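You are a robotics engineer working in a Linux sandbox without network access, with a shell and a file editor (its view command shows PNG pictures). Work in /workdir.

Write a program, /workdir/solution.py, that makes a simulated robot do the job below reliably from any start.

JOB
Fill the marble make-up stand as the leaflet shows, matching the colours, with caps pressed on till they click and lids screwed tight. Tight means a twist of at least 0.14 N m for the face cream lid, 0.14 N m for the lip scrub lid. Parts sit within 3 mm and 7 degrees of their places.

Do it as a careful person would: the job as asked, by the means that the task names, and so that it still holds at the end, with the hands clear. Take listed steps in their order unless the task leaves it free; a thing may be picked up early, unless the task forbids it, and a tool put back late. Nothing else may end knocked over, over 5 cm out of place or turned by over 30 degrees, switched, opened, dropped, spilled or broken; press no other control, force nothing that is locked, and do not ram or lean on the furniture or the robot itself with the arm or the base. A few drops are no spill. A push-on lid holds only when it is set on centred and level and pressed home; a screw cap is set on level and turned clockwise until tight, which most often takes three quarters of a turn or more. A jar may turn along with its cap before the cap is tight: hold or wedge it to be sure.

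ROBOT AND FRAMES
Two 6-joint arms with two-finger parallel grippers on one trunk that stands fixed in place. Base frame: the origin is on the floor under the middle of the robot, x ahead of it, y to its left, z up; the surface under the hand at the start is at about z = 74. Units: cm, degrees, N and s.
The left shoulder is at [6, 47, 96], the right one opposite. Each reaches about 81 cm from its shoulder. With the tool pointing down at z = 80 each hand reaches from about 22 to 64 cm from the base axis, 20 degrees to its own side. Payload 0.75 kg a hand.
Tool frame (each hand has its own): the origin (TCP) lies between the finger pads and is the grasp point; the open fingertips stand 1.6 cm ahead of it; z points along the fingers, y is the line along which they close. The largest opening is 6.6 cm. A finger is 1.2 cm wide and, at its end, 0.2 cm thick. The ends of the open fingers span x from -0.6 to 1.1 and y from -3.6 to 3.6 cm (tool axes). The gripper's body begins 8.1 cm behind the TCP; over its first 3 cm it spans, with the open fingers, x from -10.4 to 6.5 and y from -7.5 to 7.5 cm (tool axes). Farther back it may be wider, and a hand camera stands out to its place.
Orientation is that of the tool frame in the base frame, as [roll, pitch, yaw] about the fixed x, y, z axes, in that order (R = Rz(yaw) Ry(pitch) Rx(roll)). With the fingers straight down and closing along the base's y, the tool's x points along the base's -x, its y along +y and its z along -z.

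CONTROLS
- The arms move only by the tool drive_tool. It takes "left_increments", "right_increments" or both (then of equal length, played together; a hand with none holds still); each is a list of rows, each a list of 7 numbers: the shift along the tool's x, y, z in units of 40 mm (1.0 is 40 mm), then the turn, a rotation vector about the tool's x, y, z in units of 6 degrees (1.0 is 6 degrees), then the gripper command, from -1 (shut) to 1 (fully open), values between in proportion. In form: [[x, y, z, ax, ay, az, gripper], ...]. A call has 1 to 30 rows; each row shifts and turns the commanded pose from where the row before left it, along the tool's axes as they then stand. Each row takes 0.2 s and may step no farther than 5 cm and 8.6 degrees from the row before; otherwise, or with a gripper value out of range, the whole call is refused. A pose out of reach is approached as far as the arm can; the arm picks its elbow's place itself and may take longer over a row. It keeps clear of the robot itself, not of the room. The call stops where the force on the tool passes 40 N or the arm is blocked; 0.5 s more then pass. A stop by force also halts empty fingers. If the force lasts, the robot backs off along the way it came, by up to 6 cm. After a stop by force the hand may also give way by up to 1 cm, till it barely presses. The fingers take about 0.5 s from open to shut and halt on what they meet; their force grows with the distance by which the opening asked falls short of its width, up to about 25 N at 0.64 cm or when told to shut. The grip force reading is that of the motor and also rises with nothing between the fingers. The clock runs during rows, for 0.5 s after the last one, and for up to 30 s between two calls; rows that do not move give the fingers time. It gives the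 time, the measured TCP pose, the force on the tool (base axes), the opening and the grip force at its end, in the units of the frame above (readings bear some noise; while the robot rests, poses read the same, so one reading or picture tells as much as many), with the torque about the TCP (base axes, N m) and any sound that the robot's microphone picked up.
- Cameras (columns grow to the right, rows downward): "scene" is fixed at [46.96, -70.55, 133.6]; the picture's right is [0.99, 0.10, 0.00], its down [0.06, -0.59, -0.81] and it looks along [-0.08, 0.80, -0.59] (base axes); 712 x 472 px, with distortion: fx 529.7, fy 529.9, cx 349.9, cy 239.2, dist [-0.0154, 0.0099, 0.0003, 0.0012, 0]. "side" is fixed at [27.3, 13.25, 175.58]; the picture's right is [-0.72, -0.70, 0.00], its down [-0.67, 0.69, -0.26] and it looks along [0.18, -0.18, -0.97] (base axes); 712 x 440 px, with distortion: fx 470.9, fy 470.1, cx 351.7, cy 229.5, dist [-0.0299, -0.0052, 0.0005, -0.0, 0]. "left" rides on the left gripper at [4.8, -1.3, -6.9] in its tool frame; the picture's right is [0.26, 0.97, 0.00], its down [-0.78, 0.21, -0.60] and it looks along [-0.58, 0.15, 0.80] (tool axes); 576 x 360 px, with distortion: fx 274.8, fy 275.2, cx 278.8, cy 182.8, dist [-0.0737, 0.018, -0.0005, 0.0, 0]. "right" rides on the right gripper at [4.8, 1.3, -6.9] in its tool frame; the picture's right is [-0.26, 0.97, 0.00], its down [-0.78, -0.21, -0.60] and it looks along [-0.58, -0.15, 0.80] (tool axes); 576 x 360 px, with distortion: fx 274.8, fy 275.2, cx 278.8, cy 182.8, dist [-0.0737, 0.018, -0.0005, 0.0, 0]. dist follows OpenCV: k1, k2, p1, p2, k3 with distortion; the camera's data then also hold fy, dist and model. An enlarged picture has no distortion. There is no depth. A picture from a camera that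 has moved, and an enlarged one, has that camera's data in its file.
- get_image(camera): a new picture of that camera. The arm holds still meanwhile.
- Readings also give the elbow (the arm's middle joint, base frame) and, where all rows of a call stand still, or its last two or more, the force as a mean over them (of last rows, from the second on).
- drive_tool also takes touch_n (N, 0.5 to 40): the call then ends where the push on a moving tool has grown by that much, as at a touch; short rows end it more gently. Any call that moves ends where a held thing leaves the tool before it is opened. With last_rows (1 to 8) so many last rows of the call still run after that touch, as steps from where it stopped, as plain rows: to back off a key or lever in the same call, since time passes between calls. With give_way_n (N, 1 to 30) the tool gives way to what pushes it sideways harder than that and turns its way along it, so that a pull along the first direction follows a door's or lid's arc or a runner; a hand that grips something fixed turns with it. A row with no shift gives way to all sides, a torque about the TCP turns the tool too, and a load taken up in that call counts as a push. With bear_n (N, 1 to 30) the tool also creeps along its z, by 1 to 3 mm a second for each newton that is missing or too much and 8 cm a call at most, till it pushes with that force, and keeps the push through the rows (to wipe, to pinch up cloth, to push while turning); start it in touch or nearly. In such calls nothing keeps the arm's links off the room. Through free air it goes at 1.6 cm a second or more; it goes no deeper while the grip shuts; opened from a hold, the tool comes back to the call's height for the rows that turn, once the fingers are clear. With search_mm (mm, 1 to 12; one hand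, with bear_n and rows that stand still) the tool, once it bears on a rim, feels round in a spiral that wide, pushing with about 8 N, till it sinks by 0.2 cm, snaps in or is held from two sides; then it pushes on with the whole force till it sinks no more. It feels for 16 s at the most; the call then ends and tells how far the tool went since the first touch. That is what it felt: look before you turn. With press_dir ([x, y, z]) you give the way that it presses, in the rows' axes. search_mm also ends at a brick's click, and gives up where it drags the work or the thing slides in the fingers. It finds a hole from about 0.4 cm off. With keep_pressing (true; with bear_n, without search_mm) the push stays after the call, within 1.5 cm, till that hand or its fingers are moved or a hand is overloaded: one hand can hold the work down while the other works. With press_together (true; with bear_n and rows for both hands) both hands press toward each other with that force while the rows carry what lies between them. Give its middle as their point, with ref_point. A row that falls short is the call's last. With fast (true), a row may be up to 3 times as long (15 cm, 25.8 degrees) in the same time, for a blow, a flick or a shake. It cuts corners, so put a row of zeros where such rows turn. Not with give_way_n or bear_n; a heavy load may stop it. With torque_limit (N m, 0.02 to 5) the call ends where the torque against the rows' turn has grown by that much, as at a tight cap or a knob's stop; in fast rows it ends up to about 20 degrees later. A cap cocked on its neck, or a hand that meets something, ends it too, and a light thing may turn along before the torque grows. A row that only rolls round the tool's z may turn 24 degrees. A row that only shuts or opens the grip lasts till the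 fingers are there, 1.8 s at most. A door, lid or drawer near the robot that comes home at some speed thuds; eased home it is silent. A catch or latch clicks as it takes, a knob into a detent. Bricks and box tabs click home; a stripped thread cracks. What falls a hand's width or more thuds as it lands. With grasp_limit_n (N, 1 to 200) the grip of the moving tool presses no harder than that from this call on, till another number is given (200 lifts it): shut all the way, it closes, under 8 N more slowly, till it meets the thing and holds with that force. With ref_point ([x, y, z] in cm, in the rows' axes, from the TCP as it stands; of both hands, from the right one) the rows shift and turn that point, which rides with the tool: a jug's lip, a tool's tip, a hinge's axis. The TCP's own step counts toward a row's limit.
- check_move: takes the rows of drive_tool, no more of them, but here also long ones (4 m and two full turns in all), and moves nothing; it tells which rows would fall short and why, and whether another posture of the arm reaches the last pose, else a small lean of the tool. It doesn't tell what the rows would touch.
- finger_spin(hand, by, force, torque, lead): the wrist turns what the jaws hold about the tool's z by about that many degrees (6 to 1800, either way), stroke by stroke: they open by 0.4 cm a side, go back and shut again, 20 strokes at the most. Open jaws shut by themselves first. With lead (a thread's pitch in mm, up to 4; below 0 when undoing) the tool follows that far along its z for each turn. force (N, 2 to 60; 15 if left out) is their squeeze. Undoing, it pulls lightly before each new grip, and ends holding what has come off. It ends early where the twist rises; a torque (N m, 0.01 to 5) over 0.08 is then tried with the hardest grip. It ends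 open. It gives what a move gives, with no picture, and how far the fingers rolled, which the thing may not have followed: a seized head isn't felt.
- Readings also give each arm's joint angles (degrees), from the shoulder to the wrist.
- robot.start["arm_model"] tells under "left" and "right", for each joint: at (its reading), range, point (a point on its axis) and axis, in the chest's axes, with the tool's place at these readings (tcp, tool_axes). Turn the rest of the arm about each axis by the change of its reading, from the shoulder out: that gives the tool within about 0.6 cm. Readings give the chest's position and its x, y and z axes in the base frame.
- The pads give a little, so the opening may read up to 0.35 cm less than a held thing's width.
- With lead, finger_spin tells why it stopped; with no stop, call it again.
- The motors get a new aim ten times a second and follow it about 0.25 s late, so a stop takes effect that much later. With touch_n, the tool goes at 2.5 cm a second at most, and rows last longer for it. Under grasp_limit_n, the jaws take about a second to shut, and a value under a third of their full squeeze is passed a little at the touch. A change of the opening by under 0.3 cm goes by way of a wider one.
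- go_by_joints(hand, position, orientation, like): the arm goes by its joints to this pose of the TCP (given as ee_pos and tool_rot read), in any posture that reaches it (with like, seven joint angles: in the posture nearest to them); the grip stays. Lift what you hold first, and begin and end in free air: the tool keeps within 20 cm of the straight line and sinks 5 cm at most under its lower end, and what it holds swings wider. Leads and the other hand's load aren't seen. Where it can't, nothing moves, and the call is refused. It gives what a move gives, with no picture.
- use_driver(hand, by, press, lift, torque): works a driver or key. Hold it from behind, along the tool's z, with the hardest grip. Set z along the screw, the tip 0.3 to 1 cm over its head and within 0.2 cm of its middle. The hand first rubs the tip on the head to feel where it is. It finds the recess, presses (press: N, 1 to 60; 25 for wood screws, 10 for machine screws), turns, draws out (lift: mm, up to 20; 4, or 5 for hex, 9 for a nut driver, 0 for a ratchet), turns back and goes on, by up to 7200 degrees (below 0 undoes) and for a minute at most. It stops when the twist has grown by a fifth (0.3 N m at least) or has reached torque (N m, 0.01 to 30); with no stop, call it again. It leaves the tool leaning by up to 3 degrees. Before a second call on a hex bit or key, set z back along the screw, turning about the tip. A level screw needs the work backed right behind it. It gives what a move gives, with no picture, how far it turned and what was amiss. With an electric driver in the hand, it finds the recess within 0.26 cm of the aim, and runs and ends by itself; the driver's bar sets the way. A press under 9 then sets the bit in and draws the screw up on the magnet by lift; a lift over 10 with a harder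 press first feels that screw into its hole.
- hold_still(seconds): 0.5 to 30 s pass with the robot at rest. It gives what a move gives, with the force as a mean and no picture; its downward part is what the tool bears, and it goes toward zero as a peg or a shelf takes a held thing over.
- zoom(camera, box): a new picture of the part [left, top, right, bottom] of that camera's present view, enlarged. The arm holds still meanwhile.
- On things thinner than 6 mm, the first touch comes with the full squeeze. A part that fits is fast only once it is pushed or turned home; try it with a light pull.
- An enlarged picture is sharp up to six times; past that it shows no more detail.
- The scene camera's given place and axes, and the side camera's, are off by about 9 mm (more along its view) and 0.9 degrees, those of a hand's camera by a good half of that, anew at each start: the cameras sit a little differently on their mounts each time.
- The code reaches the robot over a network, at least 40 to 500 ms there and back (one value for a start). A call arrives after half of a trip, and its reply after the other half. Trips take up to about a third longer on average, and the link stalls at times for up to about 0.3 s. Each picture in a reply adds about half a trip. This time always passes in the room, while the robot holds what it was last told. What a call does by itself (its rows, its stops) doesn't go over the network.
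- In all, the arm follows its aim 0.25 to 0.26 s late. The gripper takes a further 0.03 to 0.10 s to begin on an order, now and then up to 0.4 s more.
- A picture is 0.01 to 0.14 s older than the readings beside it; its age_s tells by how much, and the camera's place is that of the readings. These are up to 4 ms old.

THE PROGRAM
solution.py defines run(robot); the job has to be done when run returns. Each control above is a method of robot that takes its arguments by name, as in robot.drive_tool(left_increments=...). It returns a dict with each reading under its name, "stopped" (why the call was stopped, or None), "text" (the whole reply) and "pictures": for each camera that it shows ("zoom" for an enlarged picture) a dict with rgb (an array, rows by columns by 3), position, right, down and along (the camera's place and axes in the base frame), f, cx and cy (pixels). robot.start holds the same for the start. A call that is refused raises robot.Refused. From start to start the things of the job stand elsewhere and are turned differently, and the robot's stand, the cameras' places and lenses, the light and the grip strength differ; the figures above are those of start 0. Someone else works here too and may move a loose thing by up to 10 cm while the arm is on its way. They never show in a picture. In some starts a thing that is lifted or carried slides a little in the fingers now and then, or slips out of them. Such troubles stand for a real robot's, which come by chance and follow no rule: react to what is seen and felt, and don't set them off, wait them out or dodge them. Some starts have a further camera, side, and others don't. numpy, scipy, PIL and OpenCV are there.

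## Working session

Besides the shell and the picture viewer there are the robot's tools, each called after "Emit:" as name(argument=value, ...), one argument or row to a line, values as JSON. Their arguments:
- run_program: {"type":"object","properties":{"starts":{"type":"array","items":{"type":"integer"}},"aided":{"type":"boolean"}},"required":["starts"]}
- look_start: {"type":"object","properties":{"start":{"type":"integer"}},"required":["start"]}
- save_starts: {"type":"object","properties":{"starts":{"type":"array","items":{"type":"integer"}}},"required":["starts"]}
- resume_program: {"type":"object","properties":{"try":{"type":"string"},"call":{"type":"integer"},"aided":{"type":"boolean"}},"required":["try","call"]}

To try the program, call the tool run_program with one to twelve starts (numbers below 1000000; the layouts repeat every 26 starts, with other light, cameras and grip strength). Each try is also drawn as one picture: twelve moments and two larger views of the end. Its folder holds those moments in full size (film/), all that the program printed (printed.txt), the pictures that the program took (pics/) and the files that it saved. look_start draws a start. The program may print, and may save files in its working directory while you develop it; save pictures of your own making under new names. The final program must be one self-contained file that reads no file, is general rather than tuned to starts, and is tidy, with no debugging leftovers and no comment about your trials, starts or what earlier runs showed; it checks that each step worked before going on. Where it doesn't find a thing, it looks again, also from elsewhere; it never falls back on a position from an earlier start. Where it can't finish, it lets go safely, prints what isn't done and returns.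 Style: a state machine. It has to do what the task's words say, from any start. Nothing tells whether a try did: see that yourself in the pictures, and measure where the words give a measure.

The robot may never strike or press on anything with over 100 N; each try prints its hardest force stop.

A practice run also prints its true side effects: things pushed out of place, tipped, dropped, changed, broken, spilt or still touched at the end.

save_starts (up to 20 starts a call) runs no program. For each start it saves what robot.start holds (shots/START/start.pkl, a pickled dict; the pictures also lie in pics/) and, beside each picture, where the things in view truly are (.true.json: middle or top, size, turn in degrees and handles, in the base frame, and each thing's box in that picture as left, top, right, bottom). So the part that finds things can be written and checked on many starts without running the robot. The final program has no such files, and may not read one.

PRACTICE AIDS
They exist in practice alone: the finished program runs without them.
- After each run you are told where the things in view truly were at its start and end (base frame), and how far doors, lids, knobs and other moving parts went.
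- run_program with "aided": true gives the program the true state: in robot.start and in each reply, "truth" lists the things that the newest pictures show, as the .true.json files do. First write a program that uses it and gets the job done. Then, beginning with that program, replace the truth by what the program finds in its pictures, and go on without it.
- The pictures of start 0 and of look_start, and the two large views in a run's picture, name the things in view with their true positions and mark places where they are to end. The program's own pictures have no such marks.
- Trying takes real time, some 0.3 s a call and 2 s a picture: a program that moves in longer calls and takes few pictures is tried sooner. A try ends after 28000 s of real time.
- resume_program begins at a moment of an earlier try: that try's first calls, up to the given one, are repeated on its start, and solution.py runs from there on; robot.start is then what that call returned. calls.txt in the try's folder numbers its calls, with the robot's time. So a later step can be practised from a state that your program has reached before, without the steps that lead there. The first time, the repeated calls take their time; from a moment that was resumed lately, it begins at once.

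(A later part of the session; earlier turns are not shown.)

```bash
cd /workdir && cat src/70_plan* src/65_sighting*
```

```text
# ------------------------------------------------------------------ planning

PAD = np.array([0.3, 0.0, 0.8])     # the middle between the fingertips, in the tool frame
TRAVEL_Z = TABLE_Z + 11.0           # a carried part's foot is lifted this high
LEAST_LIFT = 5.5
PLATFORM_X, PLATFORM_Z = 23.0, 84.0
MOST_TILT = 61                      # degrees between the fingers and the vertical
EASY = 7.0                          # a way that costs less than this is taken at once
RELAY = (37.0, 0.0)                 # both hands reach this spot well


def box_points(xs, ys, zs, spacing):
    axes = [np.linspace(a, b, int((b - a) / spacing) + 2) for a, b in (xs, ys, zs)]
    return np.array(list(itertools.product(*axes)))


def hand_points(arm, opening):
    """Points on the hand, and how much room each of them needs."""
    points = []
    for z in (1.46, 0.8, 0, -1, -2, -3, -4.5, -6, -7.5):
        x0, x1, y0, y1 = (np.interp(-z, [-f[0] for f in FINGER], [f[k] for f in FINGER]) for k in range(1, 5))
        points += [(x, side * (opening / 2 + y), z) for side in (1, -1)
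                   for x, y in ((x0, y0), (x1, y0), (x0, y1), (x1, y1), ((x0 + x1) / 2, y1))]
    camera = -1.3 * arm.sign
    points = np.vstack([points, box_points((-2.2, 2.2), (-7.5, 7.5), (-11, -8.1), 2.3),
                        box_points((3.6, 6.5), (camera - 2.2, camera + 2.2), (-9.5, -6.3), 2.3),
                        box_points((-10.4, -5.5), (-2.4, 2.4), (-14.5, -9.5), 2.6),
                        box_points((-3.5, 3.5), (-3, 3), (-19, -12), 4)])
    return points, np.minimum(0.1 + 0.06 * (1.46 - points[:, 2]), 0.7)


class Obstacles:
    """What the hand must keep off, with the parts as upright cylinders."""

    def __init__(self, scene, *without, foreseen=()):
        self.to_stand, self.to_leaflet = inverse(scene.stand), inverse(scene.leaflet)
        things = [(part, part.pose) for part in scene.known(*without)]
        things += [(part, scene.goal_of(part)) for part in foreseen]
        self.posts = np.array([(0, 0, 0, 0)] + [post for thing in things for post in self.posts_of(*thing)])

    @staticmethod
    def posts_of(part, T):
        size = part.size
        top = part.heights(T)[1]
        if not plumb(T):
            along = np.clip(np.linspace(0, size.height, 5), 0.6, size.height - 0.6)
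            return [(x, y, size.radius, top) for x, y, _ in apply(T, np.outer(along, UP))]
        if part.kind == "pot" and lean(T) < 90:
            corners = apply(T, [(x, y, 2.9) for x in (-1.1, 1.1) for y in (-1.1, 1.1)])
            return [(x, y, 1.3, z) for x, y, z in corners] + [(*T[:2, 3], 1.5, top)]
        return [(*T[:2, 3], size.radius, top)]

    def room(self, points, needs):
        """The least room that the points have to spare: above the table and the stand, and from all else."""
        local = apply(self.to_stand, points)
        beside = (np.abs(local[:, :2]) - STAND_HALF).max(axis=1) - 0.25
        floor = np.minimum(local[:, 2], np.maximum(beside, local[:, 2] - STAND_HEIGHT))
        across = norm(points[:, None, :2] - self.posts[:, :2], axis=2) - self.posts[:, 2] - 0.2
        posts = np.maximum(across, points[:, 2:] - self.posts[:, 3] - 0.1).min(axis=1)
        u, v, z = apply(self.to_leaflet, points).T
        leaflet = np.maximum(np.abs(u) - LEAFLET_HALF - 2, z * np.sin(LEAFLET_LEAN) - v * np.cos(LEAFLET_LEAN) - 0.5)
        platform = np.maximum(points[:, 0] - PLATFORM_X, points[:, 2] - PLATFORM_Z)
        return (floor - needs).min(), (np.minimum(posts, np.minimum(leaflet, platform)) - needs).min()


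Hold = namedtuple("Hold", "cost tool")
# One move of a part by one hand: to its goal (halt is None), or to a halt on the way.
Leg = namedtuple("Leg", "cost part arm grip pick put halt")


def grasp(grip, pose, turn, tilt):
    """The tool's pose for holding a part, turned and tilted by degrees against the part's axis."""
    R = pose[:3, :3] @ tool_axes(radians(turn), radians(tilt))
    return frame(R, apply(pose, UP * grip.height) - R @ PAD)


def lifted(arm, part, pose, tool):
    """The tool's pose straight above, at the height for carrying; a fallen part gets room for being turned."""
    low = part.heights(pose)[0] if lean(pose) < 15 else apply(tool, PAD)[2] - 0.8 * part.size.height
    return arm.within_reach(shifted(tool, UP * max(TRAVEL_Z - low, LEAST_LIFT)))


def hold_cost(arm, obstacles, hand, tool, leeway=0.0):
    """How awkward a pose of the hand is; None where it can't be had."""
    tilt = 180 - lean(tool)
    if tilt > MOST_TILT + 20 * leeway:
        return None
    q = arm.joints_for(tool)
    margin = joint_margin(q)
    if margin < -5 * leeway:
        return None
    if arm.elbow_at(shifted(tool, UP * LEAST_LIFT)) < (LEAST_ELBOW if leeway else EASY_ELBOW):
        return None
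    floor, room = obstacles.room(apply(tool, hand[0]), hand[1])
    if min(floor, room) < -leeway:
        return None
    camera_on_top = tool[2, 0] > 0.1
    return (4 * np.exp(-room / 0.7) + 2.5 * np.exp(-margin / 15) + (q[3] / 1.2) ** 2 + (q[5] / 2.2) ** 2
            + (tilt / 45) ** 2 + 2 * camera_on_top)


def holds(arms, obstacles, grips, pose):
    """For each arm, grip and tilt against the part's axis, the best way to hold a part in this pose."""
    best = {}
    tilts = [tilt for tilt in range(-175, 181, 5) if abs(abs(tilt) - lean(pose)) <= MOST_TILT]
    for arm, grip in itertools.product(arms, grips):
        hand = hand_points(arm, grip.opening)
        for tilt, turn in itertools.product(tilts, range(0, 360, 180 if lying(pose) else grip.pitch)):
            tool, key = grasp(grip, pose, turn, tilt), (arm, grip, tilt)
            cost = hold_cost(arm, obstacles, hand, tool)
            if cost is not None and (key not in best or cost < best[key].cost):
                best[key] = Hold(cost, tool)
    return best


def best_leg(part, picks, puts, halt=None, further=0.0):
    """The cheapest leg between two poses of a part; further is the cost of the rest of its way."""
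    legs = [Leg(pick.cost + puts[key].cost + further, part, *key[:2], pick.tool, puts[key].tool, halt)
            for key, pick in picks.items() if key in puts]
    return cheapest(legs)


def cheapest(legs):
    return min(filter(None, legs), key=lambda leg: leg.cost, default=None)


def free_spots(scene, part, parking):
    """Spots with room around them: within both hands' reach, or for parking, well away from there."""
    obstacles = Obstacles(scene, part)
    points = np.array([(x, y, TABLE_Z) for x in np.arange(33, 56, 1.5) for y in np.arange(-36, 37, 1.5)])
    room = (norm(points[:, None, :2] - obstacles.posts[:, :2], axis=2) - obstacles.posts[:, 2]).min(axis=1)
    off_stand = (np.abs(apply(obstacles.to_stand, points)[:, :2]) - STAND_HALF).max(axis=1)
    room, away = np.minimum(room, off_stand + 1), norm(points[:, :2] - RELAY, axis=1)
    if parking:
        merit = np.minimum(room, 8) + 0.3 * np.minimum(np.minimum(away, off_stand + 4), 16)
        merit -= 0.03 * norm(points - part.last, axis=1)
    else:
        merit = np.minimum(room, 8) - 0.2 * away
    spots = []
    for k in np.argsort(-merit):
        if len(spots) < 3 and room[k] > 4 and all(norm(points[k] - spot) > 4 for spot in spots):
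            spots.append(points[k])
    return spots


def halts(scene, part, fallen=False, parking=False):
    """Poses for setting a part down. A fallen one may be laid down again, in a better way for standing it up."""
    spots = free_spots(scene, part, parking)
    poses = [standing(*spot, yaw) for spot in spots for yaw in radians([0, 30, 60] if part.kind == "pot" else [0])]
    if fallen:
        poses += [part.laid(spot, yaw) for spot in spots[:2] for yaw in radians(range(0, 360, 30))]
    return poses


def plan(arms, scene, part, parking=False):
    """The first leg of the best way to bring a part to its goal; for parking, that leg ends out of the way."""
    obstacles, grips = Obstacles(scene, part), part.grips
    picks = holds(arms, obstacles, grips, part.pose)
    if not picks:
        return None
    puts = holds(arms, Obstacles(scene, part, part.base), grips[:1], scene.goal_of(part))
    direct = None if parking else best_leg(part, picks, puts)
    if direct and direct.cost < EASY:
        return direct
    stops = [(halt, holds(arms, obstacles, grips, halt)) for halt in halts(scene, part, part.fallen, parking)]
    onward = [best_leg(part, ways, puts) for _, ways in stops]

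    def by_halt(start):
        return cheapest(best_leg(part, start, ways, halt, leg.cost + 1)
                        for (halt, ways), leg in zip(stops, onward) if leg)
    for _ in range(3 if part.fallen else 0):
        onward = [cheapest([leg, by_halt(ways)]) for (_, ways), leg in zip(stops, onward)]
    if parking and not any(onward):
        return cheapest(best_leg(part, picks, ways, halt) for halt, ways in stops)
    return cheapest([direct, by_halt(picks)])


def ease(arms, obstacles, part):
    """The cost of the easiest way to take hold of a part."""
    return min((hold.cost for hold in holds(arms, obstacles, part.grips, part.pose).values()), default=np.inf)


def gets_hemmed_in(arms, scene, part):
    """Whether the parts that go into the stand before this one will stand in the way of picking it up."""
    earlier = [other for other in scene.parts if STEPS.index(other.kind) < STEPS.index(part.kind)]
    if all(other.placed for other in earlier) or not scene.over_stand(part.middle(), 14):
        return False
    later = ease(arms, Obstacles(scene, *scene.parts, foreseen=earlier), part)
    return later > EASY and ease(arms, Obstacles(scene, part), part) < min(EASY, later - 2)


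def clearing(arms, scene, part):
    """A leg that parks a loose neighbour which is in the way of a part or of its goal."""
    ends = (part.middle(), scene.goal_of(part)[:3, 3])

    def gap(other):
        return min(norm((other.middle() - end)[:2]) for end in ends)
    near = sorted((other for other in scene.known(part) if other.wanted and gap(other) < 15), key=gap)
    for count in (1, 2):
        for others in itertools.combinations(near[:4], count):
            poses = [other.pose for other in others]
            for other in others:
                other.pose = None
            helps = plan(arms, scene, part)
            for other, pose in zip(others, poses):
                other.pose = pose
            leg = helps and cheapest(plan(arms, scene, other, parking=True) for other in others)
            if leg:
                return leg
    return None


def tool_for(arm, obstacles, part, grip, held, goal, near):
    """A pose of the tool, close to another, that puts the held part at its goal, leaning as little as can be."""
    now = near @ held
    R = align(now[:3, 2], goal[:3, 2]) @ now[:3, :3]
    if part.kind == "pot":
        R = R @ rot_z(wrap(heading(R.T @ goal[:3, 0]), np.pi / 2))
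    hand = hand_points(arm, grip.opening)
    spins = [0] if lying(goal) else range(-180, 180, 90 if part.kind == "pot" else 10)
    for spin, tip in sorted(itertools.product(spins, range(-4, 5)), key=lambda x: abs(x[0]) + 12 * abs(x[1])):
        tool = frame(R @ rot_z(radians(spin)), goal[:3, 3]) @ inverse(held)
        tool = turned(tool, rot_vec(radians(tip) * tool[:3, 1]), goal[:3, 3])
        if hold_cost(arm, obstacles, hand, tool, leeway=0.4) is not None:
            return tool
    return None


def lookout(watcher, scene, busy, target):
    """A pose from which a hand's camera sees a point from the side, on a way clear of the other arm."""
    hand = apply(busy.pose, hand_points(busy, busy.opening)[0])
    column = cKDTree(np.vstack([hand + UP * z for z in (-9, -6, -3, 0, 4)]))
    links = cKDTree(busy.links(busy.q))
    points, needs = hand_points(watcher, WIDEST)
    obstacles = Obstacles(scene)

    def cost(T):
        sight = (apply(T, watcher.mount()[:3, 3]) - target)[:2]
        return 3 * (sight @ (busy.pose[1, 1], -busy.pose[0, 1]) / norm(sight)) ** 2

    def free(q):
        own = apply(watcher.pose_at(q), points)
        return (own[:, 2].min() > TRAVEL_Z + 1 and obstacles.room(own, needs)[1] > 2
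                and min(column.query(own)[0].min(), links.query(own)[0].min() - 4,
                        column.query(watcher.links(q))[0].min() - 4) > 6)
    gazes = [(watcher.gaze(target, swing, tilt, distance), distance / 20 + abs(tilt - 35) / 30 + abs(swing - 10) / 80)
             for swing, tilt, distance in itertools.product(range(-40, 61, 20), (25, 35, 45), (28, 34, 40, 48))]
    for T, _ in sorted(gazes, key=lambda gaze: cost(gaze[0]) + gaze[1]):
        if watcher.margin(T) > 2 and all(map(free, np.linspace(watcher.joints_for(T), watcher.q, 10))):
            return T
    return None


def has_room(arm, scene, T):
    points, needs = hand_points(arm, WIDEST)
    return scene.leaflet is None or min(Obstacles(scene).room(apply(T, points), needs)) > 1.5


def end_gazes(arms, scene, part):
    """For each arm and each end of a part, the pose that faces it best, the best first; and whether it is the top."""
    obstacles, best = Obstacles(scene, part), {}
    for is_top, arm, swing, tilt in itertools.product((True, False), arms, range(-80, 81, 20), (10, 25, 40)):
        end = apply(part.pose, UP * part.size.height * is_top)
        T = arm.reachable_gaze(end, swing, tilt, 26)
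        if T is not None and has_room(arm, scene, T):
            sight = apply(T, arm.mount()[:3, 3]) - end
            sight /= norm(sight)
            square = sight @ part.pose[:3, 2] * (1 if is_top else -1)
            free = min(obstacles.room(end + np.outer(np.arange(1, 15, 0.5), sight), 0)) > 0
            if free and square > best.get((arm, is_top), (0.35,))[0]:
                best[arm, is_top] = (square, arm, T, is_top)
    return [gaze[1:] for gaze in sorted(best.values(), key=lambda gaze: -gaze[0])]


def stroke_for(arm, obstacles, part, pose):
    """The tool's pose at the start of the easiest stroke for screwing a lid on, and the stroke's degrees."""
    grip = part.size.grips[0]
    hand = hand_points(arm, grip.opening)
    upright = frame(p=pose[:3, 3])
    best = (np.inf, None, 0)
    for tilt in range(0, MOST_TILT, 5):
        tools = [grasp(grip, upright, turn, tilt) for turn in range(0, 360, 10)]
        costs = [hold_cost(arm, obstacles, hand, tool) for tool in tools]
        for start, steps in itertools.product(range(36), (3, 6)):
            arc = [costs[start - k] for k in range(steps + 1)]
            if None not in arc and max(arc) + 6 / steps < best[0]:
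                best = (max(arc) + 6 / steps, tools[start], 10 * steps)
    return best[1:]


class Sighting:
    """A held part near its goal, seen by the holding hand's camera and by the other's.

    It measures how the part sits in the fingers, and where the stand and the part's base are."""

    def __init__(self, scene, views, part, held, base):
        self.scene, self.views, self.part, self.held, self.base = scene, views, part, held, base
        self.tool = views[0].tool
        fingers = finger_shape(views[0].opening)
        for view in views[1:]:
            view.clear = view.clear * (1 - view.cover(fingers, inverse(view.pose) @ self.tool, grow=4))
        self.sigma = [0.15, 0.15, 0.01, 0.4, 0.05, 0.4, 0.02, 0.12, 0.05, 0.05, 0.05, 0.03, 0.03]
        self.sigma += ([0.03] * 3 + [0.0015] * 3 + [part.gloss()] * 2) * len(views)

    def stand(self, x):
        return self.scene.stand @ standing(x[0], x[1], 0, x[2])

    def slipped(self, slip):
        return frame(p=PAD) @ twist(slip) @ frame(p=-PAD) @ self.held

    def base_pose(self, x):
        seat = self.stand(x) @ inverse(self.scene.stand) @ self.base.pose
        return seat @ twist(np.r_[x[9:11], 0, x[11:13], 0])

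    def items(self, k):
        """What a view shows: the stand, the held part and its base, if any."""
        scene, view, part, base = self.scene, self.views[k], self.part, self.base
        pose = self.tool @ self.held
        beside = 1 - view.cover(part.shape, inverse(view.pose) @ pose, grow=5)

        def eye(x):
            return twist(x[13 + 8 * k:19 + 8 * k]) @ inverse(view.pose)
        yield view, stand_shape(scene.colours), lambda x: eye(x) @ self.stand(x), scene.bare(view, part) * beside
        yield (view, part.shape, lambda x: squeezed(eye(x) @ self.tool @ self.slipped(x[3:9]), x[19 + 8 * k]),
               scene.clear_for(view, part, pose))
        if base:
            yield (view, base.shape, lambda x: squeezed(eye(x) @ self.base_pose(x), x[20 + 8 * k]),
                   scene.clear_for(view, base, base.pose) * beside)

    def fit(self):
        """Fits all; tells the share of the outline that agrees for the stand, the part and the base."""
        rows = [list(self.items(k)) for k in range(len(self.views))]
        items = [item for row in rows for item in row]
        self.x = fit_contours(items, self.sigma, (14, 8, 4, 3)).x
        DEBUG.held(self, items)
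        return [agreement(column, self.x) for column in zip(*rows)]

    def search(self):
        """Tries out how the part may have slid and tipped between the pads."""
        def mark(slip):
            return self.scene.likeness(self.views, self.part, self.tool @ self.slipped(slip)) or 0
        along = self.held[:3, 2]
        slips = [np.r_[along * slide + np.cross(along, (0, 1, 0)) * aside, 0, radians(tip), 0]
                 for slide in np.arange(-2.1, 1.3, 0.3) for aside in (-0.4, 0, 0.4) for tip in range(-40, 41, 8)]
        self.held = self.slipped(max(slips, key=mark))
```

```bash
cd /workdir && cat src/80_job*
```

```text
# ------------------------------------------------------------------- the job

TABLE_SPOTS = [(37, 4), (38, 26), (52, 27), (66, 22), (58, 41)]
# Swing, tilt and distance of the first look at something, and of the next ones.
OUTLOOKS = [(10, 5, 34), (45, 20, 30), (-30, 20, 30), (20, 35, 38)]
CLOSE_OUTLOOKS = [(45, 35, 20), (10, 10, 22), (-35, 30, 20)]
# Where later tries at putting a part in aim, beside its measured place.
ASIDE = [(0, 0), (0, 0), (-0.12, 0), (0.12, 0), (0, 0.12), (0, -0.12), (0, 0)]
# How far a part may stay above its seat when it is let go.
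SHORT_OF_SEAT = {"lipstick": 0.7, "pot": 1.05, "lid": 0.45, "brush": 0.7}
CLICK_FORCE = 28.0
# Readings of the wrist's twist in N m: with the lid turning freely it shows the wrist's
# friction, about 0.1; the lid is tight where it is 0.14 above that, and twice that is safe.
LID_SNUG, LID_FIRM, LID_TIGHT = 0.17, 0.33, 0.42
MOST_MISHAPS = 80


class State(Enum):
    MEASURE = auto()
    CHOOSE = auto()
    SEARCH = auto()
    EXAMINE = auto()
    PICK = auto()
    CARRY = auto()
    AIM = auto()
    PUT = auto()
    TIGHTEN = auto()
    RELEASE = auto()
    CHECK = auto()
    RECOVER = auto()
    SET_DOWN = auto()
    INSPECT = auto()
    FINISH = auto()


class Job:
    """The state machine: each state has a method of its name that returns the next state."""

    def __init__(self, robot):
        self.arms = [Arm(robot, side) for side in ("left", "right")]
        self.scene = Scene()
        self.part = self.leg = self.held = self.tool = self.failed = None
        self.watching = self.righting = self.secured = False
        self.tries = self.mishaps = self.inspections = 0

    def run(self, errors):
        state = State.MEASURE
        while state:
            try:
                DEBUG.state(self, state)
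                state = getattr(self, state.name.lower())()
            except errors as error:
                DEBUG.trouble(error)
                print(f"{state.name.lower()}, {self.part.name if self.part else 'start'}: {error}")
                self.mishaps += 1
                if state is State.FINISH:
                    break
                if state is not State.RECOVER:
                    self.failed = state
                    if self.part:
                        self.part.troubles += 1
                state = State.RECOVER if self.mishaps < MOST_MISHAPS else State.FINISH
        undone = [part.name for part in self.scene.parts if not part.placed]
        print("Not done: " + ", ".join(undone) if undone else "The stand is filled.")

    # -- helpers

    @property
    def arm(self):
        return self.leg.arm

    @property
    def watcher(self):
        return self.arms[1 - self.arms.index(self.arm)]

    def goal(self):
        return self.scene.goal_of(self.part) if self.leg.halt is None else self.leg.halt

    def entry(self):
        return self.part.size.entry if self.leg.halt is None else 0.0

    def base(self):
        return self.part.base if self.leg.halt is None else None

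    def rise(self, arm):
        """Takes a hand straight up out of the way of things."""
        low = apply(arm.pose, hand_points(arm, arm.opening)[0])[:, 2].min()
        if low < TRAVEL_Z:
            arm.slide(arm.within_reach(shifted(arm.pose, UP * (TRAVEL_Z + 1 - low))))

    def rest(self, arm):
        T = frame(tool_axes(0, 0), (32, arm.sign * 46, TABLE_Z + 26))
        if norm(arm.pose[:3, 3] - T[:3, 3]) > 4:
            self.rise(arm)
            arm.travel(T)

    def make_way(self, arm):
        self.rest(self.arms[1 - self.arms.index(arm)])
        self.rise(arm)

    def go_to_look(self, arm, T):
        self.make_way(arm)
        arm.grip = WIDEST
        arm.travel(T)

    def nearer_first(self, point):
        return sorted(self.arms, key=lambda arm: -arm.sign * point[1])

    def view_of(self, arm, point, outlook):
        """A picture of the surroundings of a point, in a list; none where the arm can't get there."""
        T = arm.reachable_gaze(np.asarray(point, float), *outlook)
        if T is None or not has_room(arm, self.scene, T):
            return []
        self.go_to_look(arm, T)
        return [arm.look()]

    def table_views(self, arm, outlook):
        return [v for x, y in TABLE_SPOTS for v in self.view_of(arm, (x, y * arm.sign, TABLE_Z), outlook)]

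    def calibrate(self, arm):
        """Measures an arm's errors against its fingers and the stand; returns the views of the stand."""
        scene = self.scene
        for target, swing in itertools.product(((52, 5), (50, 15), (50, -5), (42, 5)), (25, 0)):
            gauge, views = Gauge(arm), []
            arm.travel(arm.reachable_gaze(np.array([*target, TABLE_Z + STAND_HEIGHT]), swing, 12, 38))
            for width in (2.2, WIDEST):
                arm.open_to(width)
                views.append(arm.look())
            if gauge.add_fingers(views):
                arm.register(views[1])
                if gauge.add_first(views[1], scene.colours):
                    break
        else:
            raise Trouble("the stand isn't to be seen")
        for swing, tilt, distance, roll, aside in MEASURING_VIEWS:
            target = apply(gauge.stand(gauge.x), (-aside * arm.sign, -1, STAND_HEIGHT))
            T = arm.reachable_gaze(target, swing, tilt, distance, roll)
            if T is not None:
                arm.travel(T)
                gauge.add(arm.look())
        if len(gauge.views) < 6:
            raise Trouble("too few pictures of the stand agree")
        gauge.refit()
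        if scene.stand is None:
            scene.stand = gauge.stand(gauge.x)
        arm.base = scene.stand @ inverse(gauge.stand(gauge.x)) @ arm.base
        for view in gauge.views:
            arm.register(view)
        return gauge.views

    def verify(self, view):
        if not self.scene.confirm([view], self.part):
            raise Trouble("it is no longer there")

    def tell_ends(self, part):
        """Makes out which end of a cap or lid is the open one."""
        part.right_way /= 2
        for arm, T, is_top in end_gazes(self.arms, self.scene, part):
            self.go_to_look(arm, T)
            view = arm.look(arm.box_around(part.middle(), 4))
            closed = self.scene.closed(view, part, part.pose if is_top else part.flipped(part.pose))
            part.right_way += closed if is_top else -closed
            if abs(part.right_way) > 0.7:
                break
        if part.right_way < 0:
            part.pose, part.right_way = part.flipped(part.pose), -part.right_way

    def let_go(self, arm, opening):
        """Lowers what a hand holds till it bears on something, and opens the fingers."""
        arm.lower(shifted(arm.pose, -20 * UP), PAD, slack=0.1)
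        arm.ease_off()
        arm.open_to(opening)

    def sight(self):
        """Measures how the part sits in the hand and where it is to go."""
        scene, part, arm, watcher = self.scene, self.part, self.arm, self.watcher
        if not arm.holds_something():
            raise Trouble("it has slipped out")
        low, high = self.goal()[:3, 3] + UP * self.entry(), apply(arm.pose @ self.held, UP * 2)
        views = [arm.look()]
        if self.watching:
            views.append(watcher.look(watcher.box_around((low + high) / 2, max(7, norm(high - low) / 2 + 3))))
        sighting = Sighting(scene, views, part, self.held, self.base())
        shares = sighting.fit()
        if self.leg.halt is None and (shares[0] or 0) < 0.45 and self.watching:
            if not scene.find_stand(watcher.look()):
                raise Trouble("the stand isn't to be seen")
            shares = sighting.fit()
        if (shares[1] or 0) < 0.55:
            sighting.search()
            shares = sighting.fit()
        if (shares[1] or 0) < 0.3:
            raise Trouble("it can't be made out in the fingers")
        self.held = sighting.slipped(sighting.x[3:9])
        if self.leg.halt is None:
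            pose = part.base and sighting.base_pose(sighting.x)
            scene.move_stand(sighting.stand(sighting.x))
            if part.base:
                part.base.pose = pose
        self.tool = self.pose_for_putting(self.tool)

    def pose_for_putting(self, near):
        obstacles = Obstacles(self.scene, self.part, self.base())
        tool = tool_for(self.arm, obstacles, self.part, self.leg.grip, self.held, self.goal(), near)
        if tool is None:
            raise Trouble("it sits too askew in the fingers")
        return tool

    def seat_of(self, part, views):
        """The pose in which the views show a part in or just over its place, and whether it is seated."""
        scene, goal = self.scene, self.scene.goal_of(part)
        masks = [scene.clear_for(view, part, goal) for view in views]
        poses = [shifted(goal, UP * z) for z in np.arange(0, part.size.entry + 0.2, 0.3)]
        pose = max(poses, key=lambda pose: scene.likeness(views, part, pose, masks) or 0)
        pose = scene.refine(views, part, pose, 0.1, 0.3, 0.05)
        mark = scene.likeness(views, part, pose, masks)
        off = untwist(inverse(goal) @ pose)
        DEBUG.seat(views, part, pose, mark, off)
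        if (mark or 0) < 0.45:
            return None, False
        return pose, norm(off[:2]) < 0.3 and off[2] < 0.25 and lean(pose) < 6

    def next_leg(self):
        """The next move: for the earliest step that isn't done, unless something must be moved out of the way first."""
        arms, scene = self.arms, self.scene
        todo = [part for part in scene.known() if part.wanted]
        for part in todo:
            leg = not part.parkings and gets_hemmed_in(arms, scene, part) and plan(arms, scene, part, parking=True)
            if leg:
                part.parkings += 1
                return leg
        for kind in STEPS:
            ready = [part for part in todo if part.kind == kind and (part.base is None or part.base.placed)]
            legs = []
            for part in sorted(ready, key=lambda part: part is not self.part):
                legs.append(plan(arms, scene, part))
                if legs[-1] and legs[-1].cost < EASY + 2:
                    break
            if any(legs):
                return cheapest(legs)
            for part in ready:
                leg = clearing(arms, scene, part)
                if leg and leg.part.parkings < 3:
                    leg.part.parkings += 1
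                    return leg
        return None

    # -- states

    def measure(self):
        scene, stand_views, table_views = self.scene, [], []
        for arm in self.arms:
            self.make_way(arm)
            stand_views += self.calibrate(arm)
            scene.colours = read_labels(stand_views, scene.stand)
            table_views += self.table_views(arm, OUTLOOKS[0])
        scene.find_leaflet(stand_views + table_views)
        scene.spot(table_views)
        return State.CHOOSE

    def choose(self):
        scene = self.scene
        self.leg = self.held = None
        for part in scene.known():
            if part.doubtful:
                self.part = part
                return State.EXAMINE
        for part in scene.parts:
            if part.pose is None and part.wanted and part.searches < 2 * len(OUTLOOKS):
                self.part = part
                return State.SEARCH
        self.leg = self.next_leg()
        if self.leg is None:
            return State.INSPECT
        self.part = self.leg.part
        return State.PICK

    def search(self):
        scene, part = self.scene, self.part
        outlook = OUTLOOKS[part.searches % len(OUTLOOKS)]
        if part.searches == len(OUTLOOKS):
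            part.decoys = []
        part.searches += 1
        arms = self.nearer_first(part.last)
        scene.spot(self.view_of(arms[0], part.last, outlook), fallen=True)
        for arm in arms:
            if part.pose is None:
                scene.spot(self.table_views(arm, outlook), fallen=True)
        return State.CHOOSE

    def examine(self):
        scene, part = self.scene, self.part
        part.doubtful, middle = False, part.middle()
        near, far = self.nearer_first(middle)
        views = self.view_of(far, middle, (10, 35, 22))
        views += [view for outlook in CLOSE_OUTLOOKS for view in self.view_of(near, middle, outlook)]
        scene.note(part, scene.study(views, part))
        if part.pose is None:
            part.decoys.append(middle)
            return State.CHOOSE
        if part.searches:
            scene.review(views, part)
        part.searches, part.decoys = 0, []
        if part.base:
            self.tell_ends(part)
        return State.CHOOSE

    def pick(self):
        scene, part, arm, grip = self.scene, self.part, self.arm, self.leg.grip
        planned, self.righting = part.pose, part.fallen

        def tool():
            change = part.pose @ inverse(planned)
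            if part.kind == "pot" or not plumb(planned):
                return change @ self.leg.pick
            return shifted(self.leg.pick, part.pose[:3, 3] - planned[:3, 3])
        self.make_way(arm)
        arm.grip = grip.opening
        above = lifted(arm, part, planned, tool())
        arm.travel(arm.within_reach(shifted(above, -3 * above[:3, 2])))
        view = arm.look()
        self.verify(view)
        if scene.update(view, part):
            raise Trouble("things around it have been moved")
        arm.slide(lifted(arm, part, part.pose, tool()))
        arm.slide(shifted(tool(), UP * (part.heights(part.pose)[1] + 2.3 - apply(tool(), PAD)[2])))
        self.verify(arm.look())
        if not arm.lower(tool(), PAD, 0.05) and arm.offset(tool(), PAD)[2] > 0.45:
            scene.note(part, None)
            raise Trouble("the fingers meet something")
        arm.ease_off()
        arm.centre(tool(), PAD, 0.12, -0.1)
        self.verify(arm.look())
        arm.open_to(grip.width + 0.2)
        arm.open_to(0)
        DEBUG.hand(self, "shut")
        self.held = inverse(arm.pose) @ part.pose
        self.held[1, 3] -= apply(self.held, UP * grip.height)[1]
        scene.note(part, None)
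        if not -0.7 < arm.opening - grip.width < 0.3:
            self.held = None
            raise Trouble("the fingers haven't got it")
        arm.slide(lifted(arm, part, arm.pose @ self.held, arm.pose))
        return State.CARRY

    def carry(self):
        arm, goal = self.arm, self.goal()
        self.watching = self.secured = False
        self.rest(self.watcher)
        self.tool = self.pose_for_putting(self.leg.put)
        arm.travel(lifted(arm, self.part, goal, self.tool))
        post = lookout(self.watcher, self.scene, arm, goal[:3, 3] + UP * (self.entry() + 2))
        if post is not None:
            self.watcher.grip = WIDEST
            self.watcher.travel(post)
            self.watching = True
        self.sight()
        self.tries = 0
        return State.AIM

    def aim(self):
        self.arm.slide(shifted(self.tool, UP * (self.entry() + 2.2)))
        self.sight()
        return State.PUT

    def put(self):
        part, arm, entry, foot = self.part, self.arm, self.entry(), self.held[:3, 3]
        tool = shifted(self.tool, (*ASIDE[self.tries], 0))
        if arm.offset(tool, foot)[2] < entry + 1.2 or norm(arm.offset(tool, foot)[:2]) > 1:
            arm.slide(shifted(tool, UP * (entry + 2.2)))
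        arm.heard = ""
        arm.lower(tool, foot, entry + 0.35)
        if self.leg.halt is None:
            arm.centre(tool, foot, 0.07, entry + 0.1)
        DEBUG.hand(self, "gate")
        arm.lower(tool, foot, entry - 0.3)
        arm.lower(tool, foot, -0.6, slack=0.1)
        short = arm.offset(tool, foot)[2]
        DEBUG.hand(self, "down")
        if self.leg.halt is not None:
            done = short < 0.35
        elif part.kind == "cap":
            while short < 0.6 and arm.push < CLICK_FORCE and not arm.clicked() and arm.offset(tool, foot)[2] > -0.5:
                arm.nudge(tool, foot, 0.3, slack=0.05)
            DEBUG.hand(self, "pressed")
            done = arm.clicked()
        else:
            done = short < SHORT_OF_SEAT[part.kind]
        arm.ease_off()
        self.secured = done
        if done:
            return State.TIGHTEN if part.kind == "lid" and self.leg.halt is None else State.RELEASE
        self.tries += 1
        if self.tries == len(ASIDE):
            raise Trouble("it doesn't go in")
        arm.slide(shifted(arm.pose, UP * (entry + 3.5 - short)))
        return State.AIM

    def tighten(self):
        part, arm, grip, goal = self.part, self.arm, self.leg.grip, self.goal()
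        start, stroke = stroke_for(arm, Obstacles(self.scene, part, part.base), part, shifted(goal, UP * 0.15))
        if start is None:
            raise Trouble("there is no room for turning it")
        self.rest(self.watcher)
        self.watching = False
        turns = (30, 20, 10) if arm.holds_something() else ()
        left = next((a for a in turns if arm.margin(turned(arm.pose, rot_z(radians(-a)), goal[:3, 3])) > 0), 0)
        total = firm = 0
        self.secured = False
        while not self.secured and total < 1100:
            if left <= 0:
                arm.open_to(grip.opening)
                arm.slide(shifted(arm.pose, UP * 1.2))
                arm.swing(goal[:3, 3], np.degrees(wrap(heading(start[:, 1]) - heading(arm.pose[:, 1]))))
                arm.lower(start, PAD, 0.05)
                arm.centre(start, PAD, 0.08, -0.1)
                arm.open_to(0)
                left = stroke
                if abs(arm.opening - grip.width) > 0.5:
                    raise Trouble("the fingers haven't got it")
            step = min(left, 3 if arm.roll_torque > LID_SNUG else 10)
            arm.swing(goal[:3, 3], -step)
            left, total, firm = left - step, total + step, firm + step * (arm.roll_torque > LID_FIRM)
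            self.secured = arm.roll_torque > LID_TIGHT or firm > 45
            DEBUG.turn(self, total)
        if not self.secured:
            part.troubles += 1
            return State.SET_DOWN
        arm.swing(goal[:3, 3], 1.5)
        return State.RELEASE

    def release(self):
        part, arm, pose, home = self.part, self.arm, self.goal(), self.leg.halt is None
        arm.open_to(self.leg.grip.opening)
        self.held = None
        self.scene.note(part, pose, placed=home)
        part.doubtful = self.righting and not home
        part.troubles += not home
        arm.slide(lifted(arm, part, pose, arm.pose))
        DEBUG.hand(self, "away")
        return State.CHECK if home else State.CHOOSE

    def check(self):
        scene, part, watcher = self.scene, self.part, self.watcher
        pose, seated = None, False
        if self.watching:
            pose, seated = self.seat_of(part, [watcher.look(watcher.box_around(part.middle(), 7))])
        if not seated:
            views = [view for arm in self.arms for view in self.view_of(arm, part.middle(), (20, 30, 24))]
            pose, seated = self.seat_of(part, views)
        if seated and (self.secured or not part.base):
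            return State.CHOOSE
        scene.note(part, pose)
        if part.base and self.secured and pose is not None:
            part.troubles = MOST_TROUBLES     # lifting it would pull its base out
        raise Trouble("it isn't seated")

    def recover(self):
        scene, part = self.scene, self.part
        if scene.leaflet is None:
            return State.MEASURE if self.mishaps < 3 else State.FINISH
        if self.leg is None:
            return State.CHOOSE
        arm, on_thread = self.arm, self.failed is State.TIGHTEN
        if self.held is not None and arm.holds_something() and not on_thread:
            return State.SET_DOWN
        arm.open_to(self.leg.grip.opening)
        self.rise(arm)
        if on_thread and part.wanted:
            return State.TIGHTEN
        if self.held is None:
            return State.CHOOSE
        self.held, part.last = None, apply(arm.pose, PAD) * (1, 1, 0) + UP * TABLE_Z
        if self.leg.halt is None and norm((part.last - self.goal()[:3, 3])[:2]) < 3:
            scene.note(part, self.goal(), placed=True)
            return State.CHECK
        return State.CHOOSE

    def set_down(self):
        scene, part, arm, grip = self.scene, self.part, self.arm, self.leg.grip
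        arm.ease_off()
        arm.slide(lifted(arm, part, arm.pose @ self.held, arm.pose))
        self.rest(self.watcher)
        self.watching, obstacles = False, Obstacles(scene, part)
        as_held = [part.resting((arm.pose @ self.held)[:3, :3], spot) for spot in free_spots(scene, part, False)]
        for halt in halts(scene, part, fallen=True) + as_held:
            tool = tool_for(arm, obstacles, part, grip, self.held, halt, arm.pose)
            if tool is not None:
                arm.travel(lifted(arm, part, halt, tool))
                arm.slide(shifted(tool, UP * 3.5))
                break
        self.let_go(arm, grip.opening)
        scene.note(part, arm.pose @ self.held)
        self.held, part.doubtful = None, True
        self.rise(arm)
        return State.CHOOSE

    def inspect(self):
        scene = self.scene
        self.part = None
        self.inspections += 1
        middle = apply(scene.stand, UP * STAND_HEIGHT)
        views = [v for arm in self.arms for swing in (0, 35) for v in self.view_of(arm, middle, (swing, 25, 30))]
        amiss = False
        for part in scene.parts:
            mark = scene.shown(views, part, part.pose) if part.placed else None
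            DEBUG.say("final", part.name, mark)
            if mark is not None and mark < 0.3:
                scene.note(part, None)
                amiss = True
        return State.CHOOSE if amiss and self.inspections < 3 else State.FINISH

    def finish(self):
        for arm in self.arms:
            if arm.holds_something():
                self.let_go(arm, min(WIDEST, arm.opening + 1.4))
        for arm in self.arms:
            self.rest(arm)


def run(robot):
    Job(robot).run((Trouble, robot.Refused, ValueError))
```

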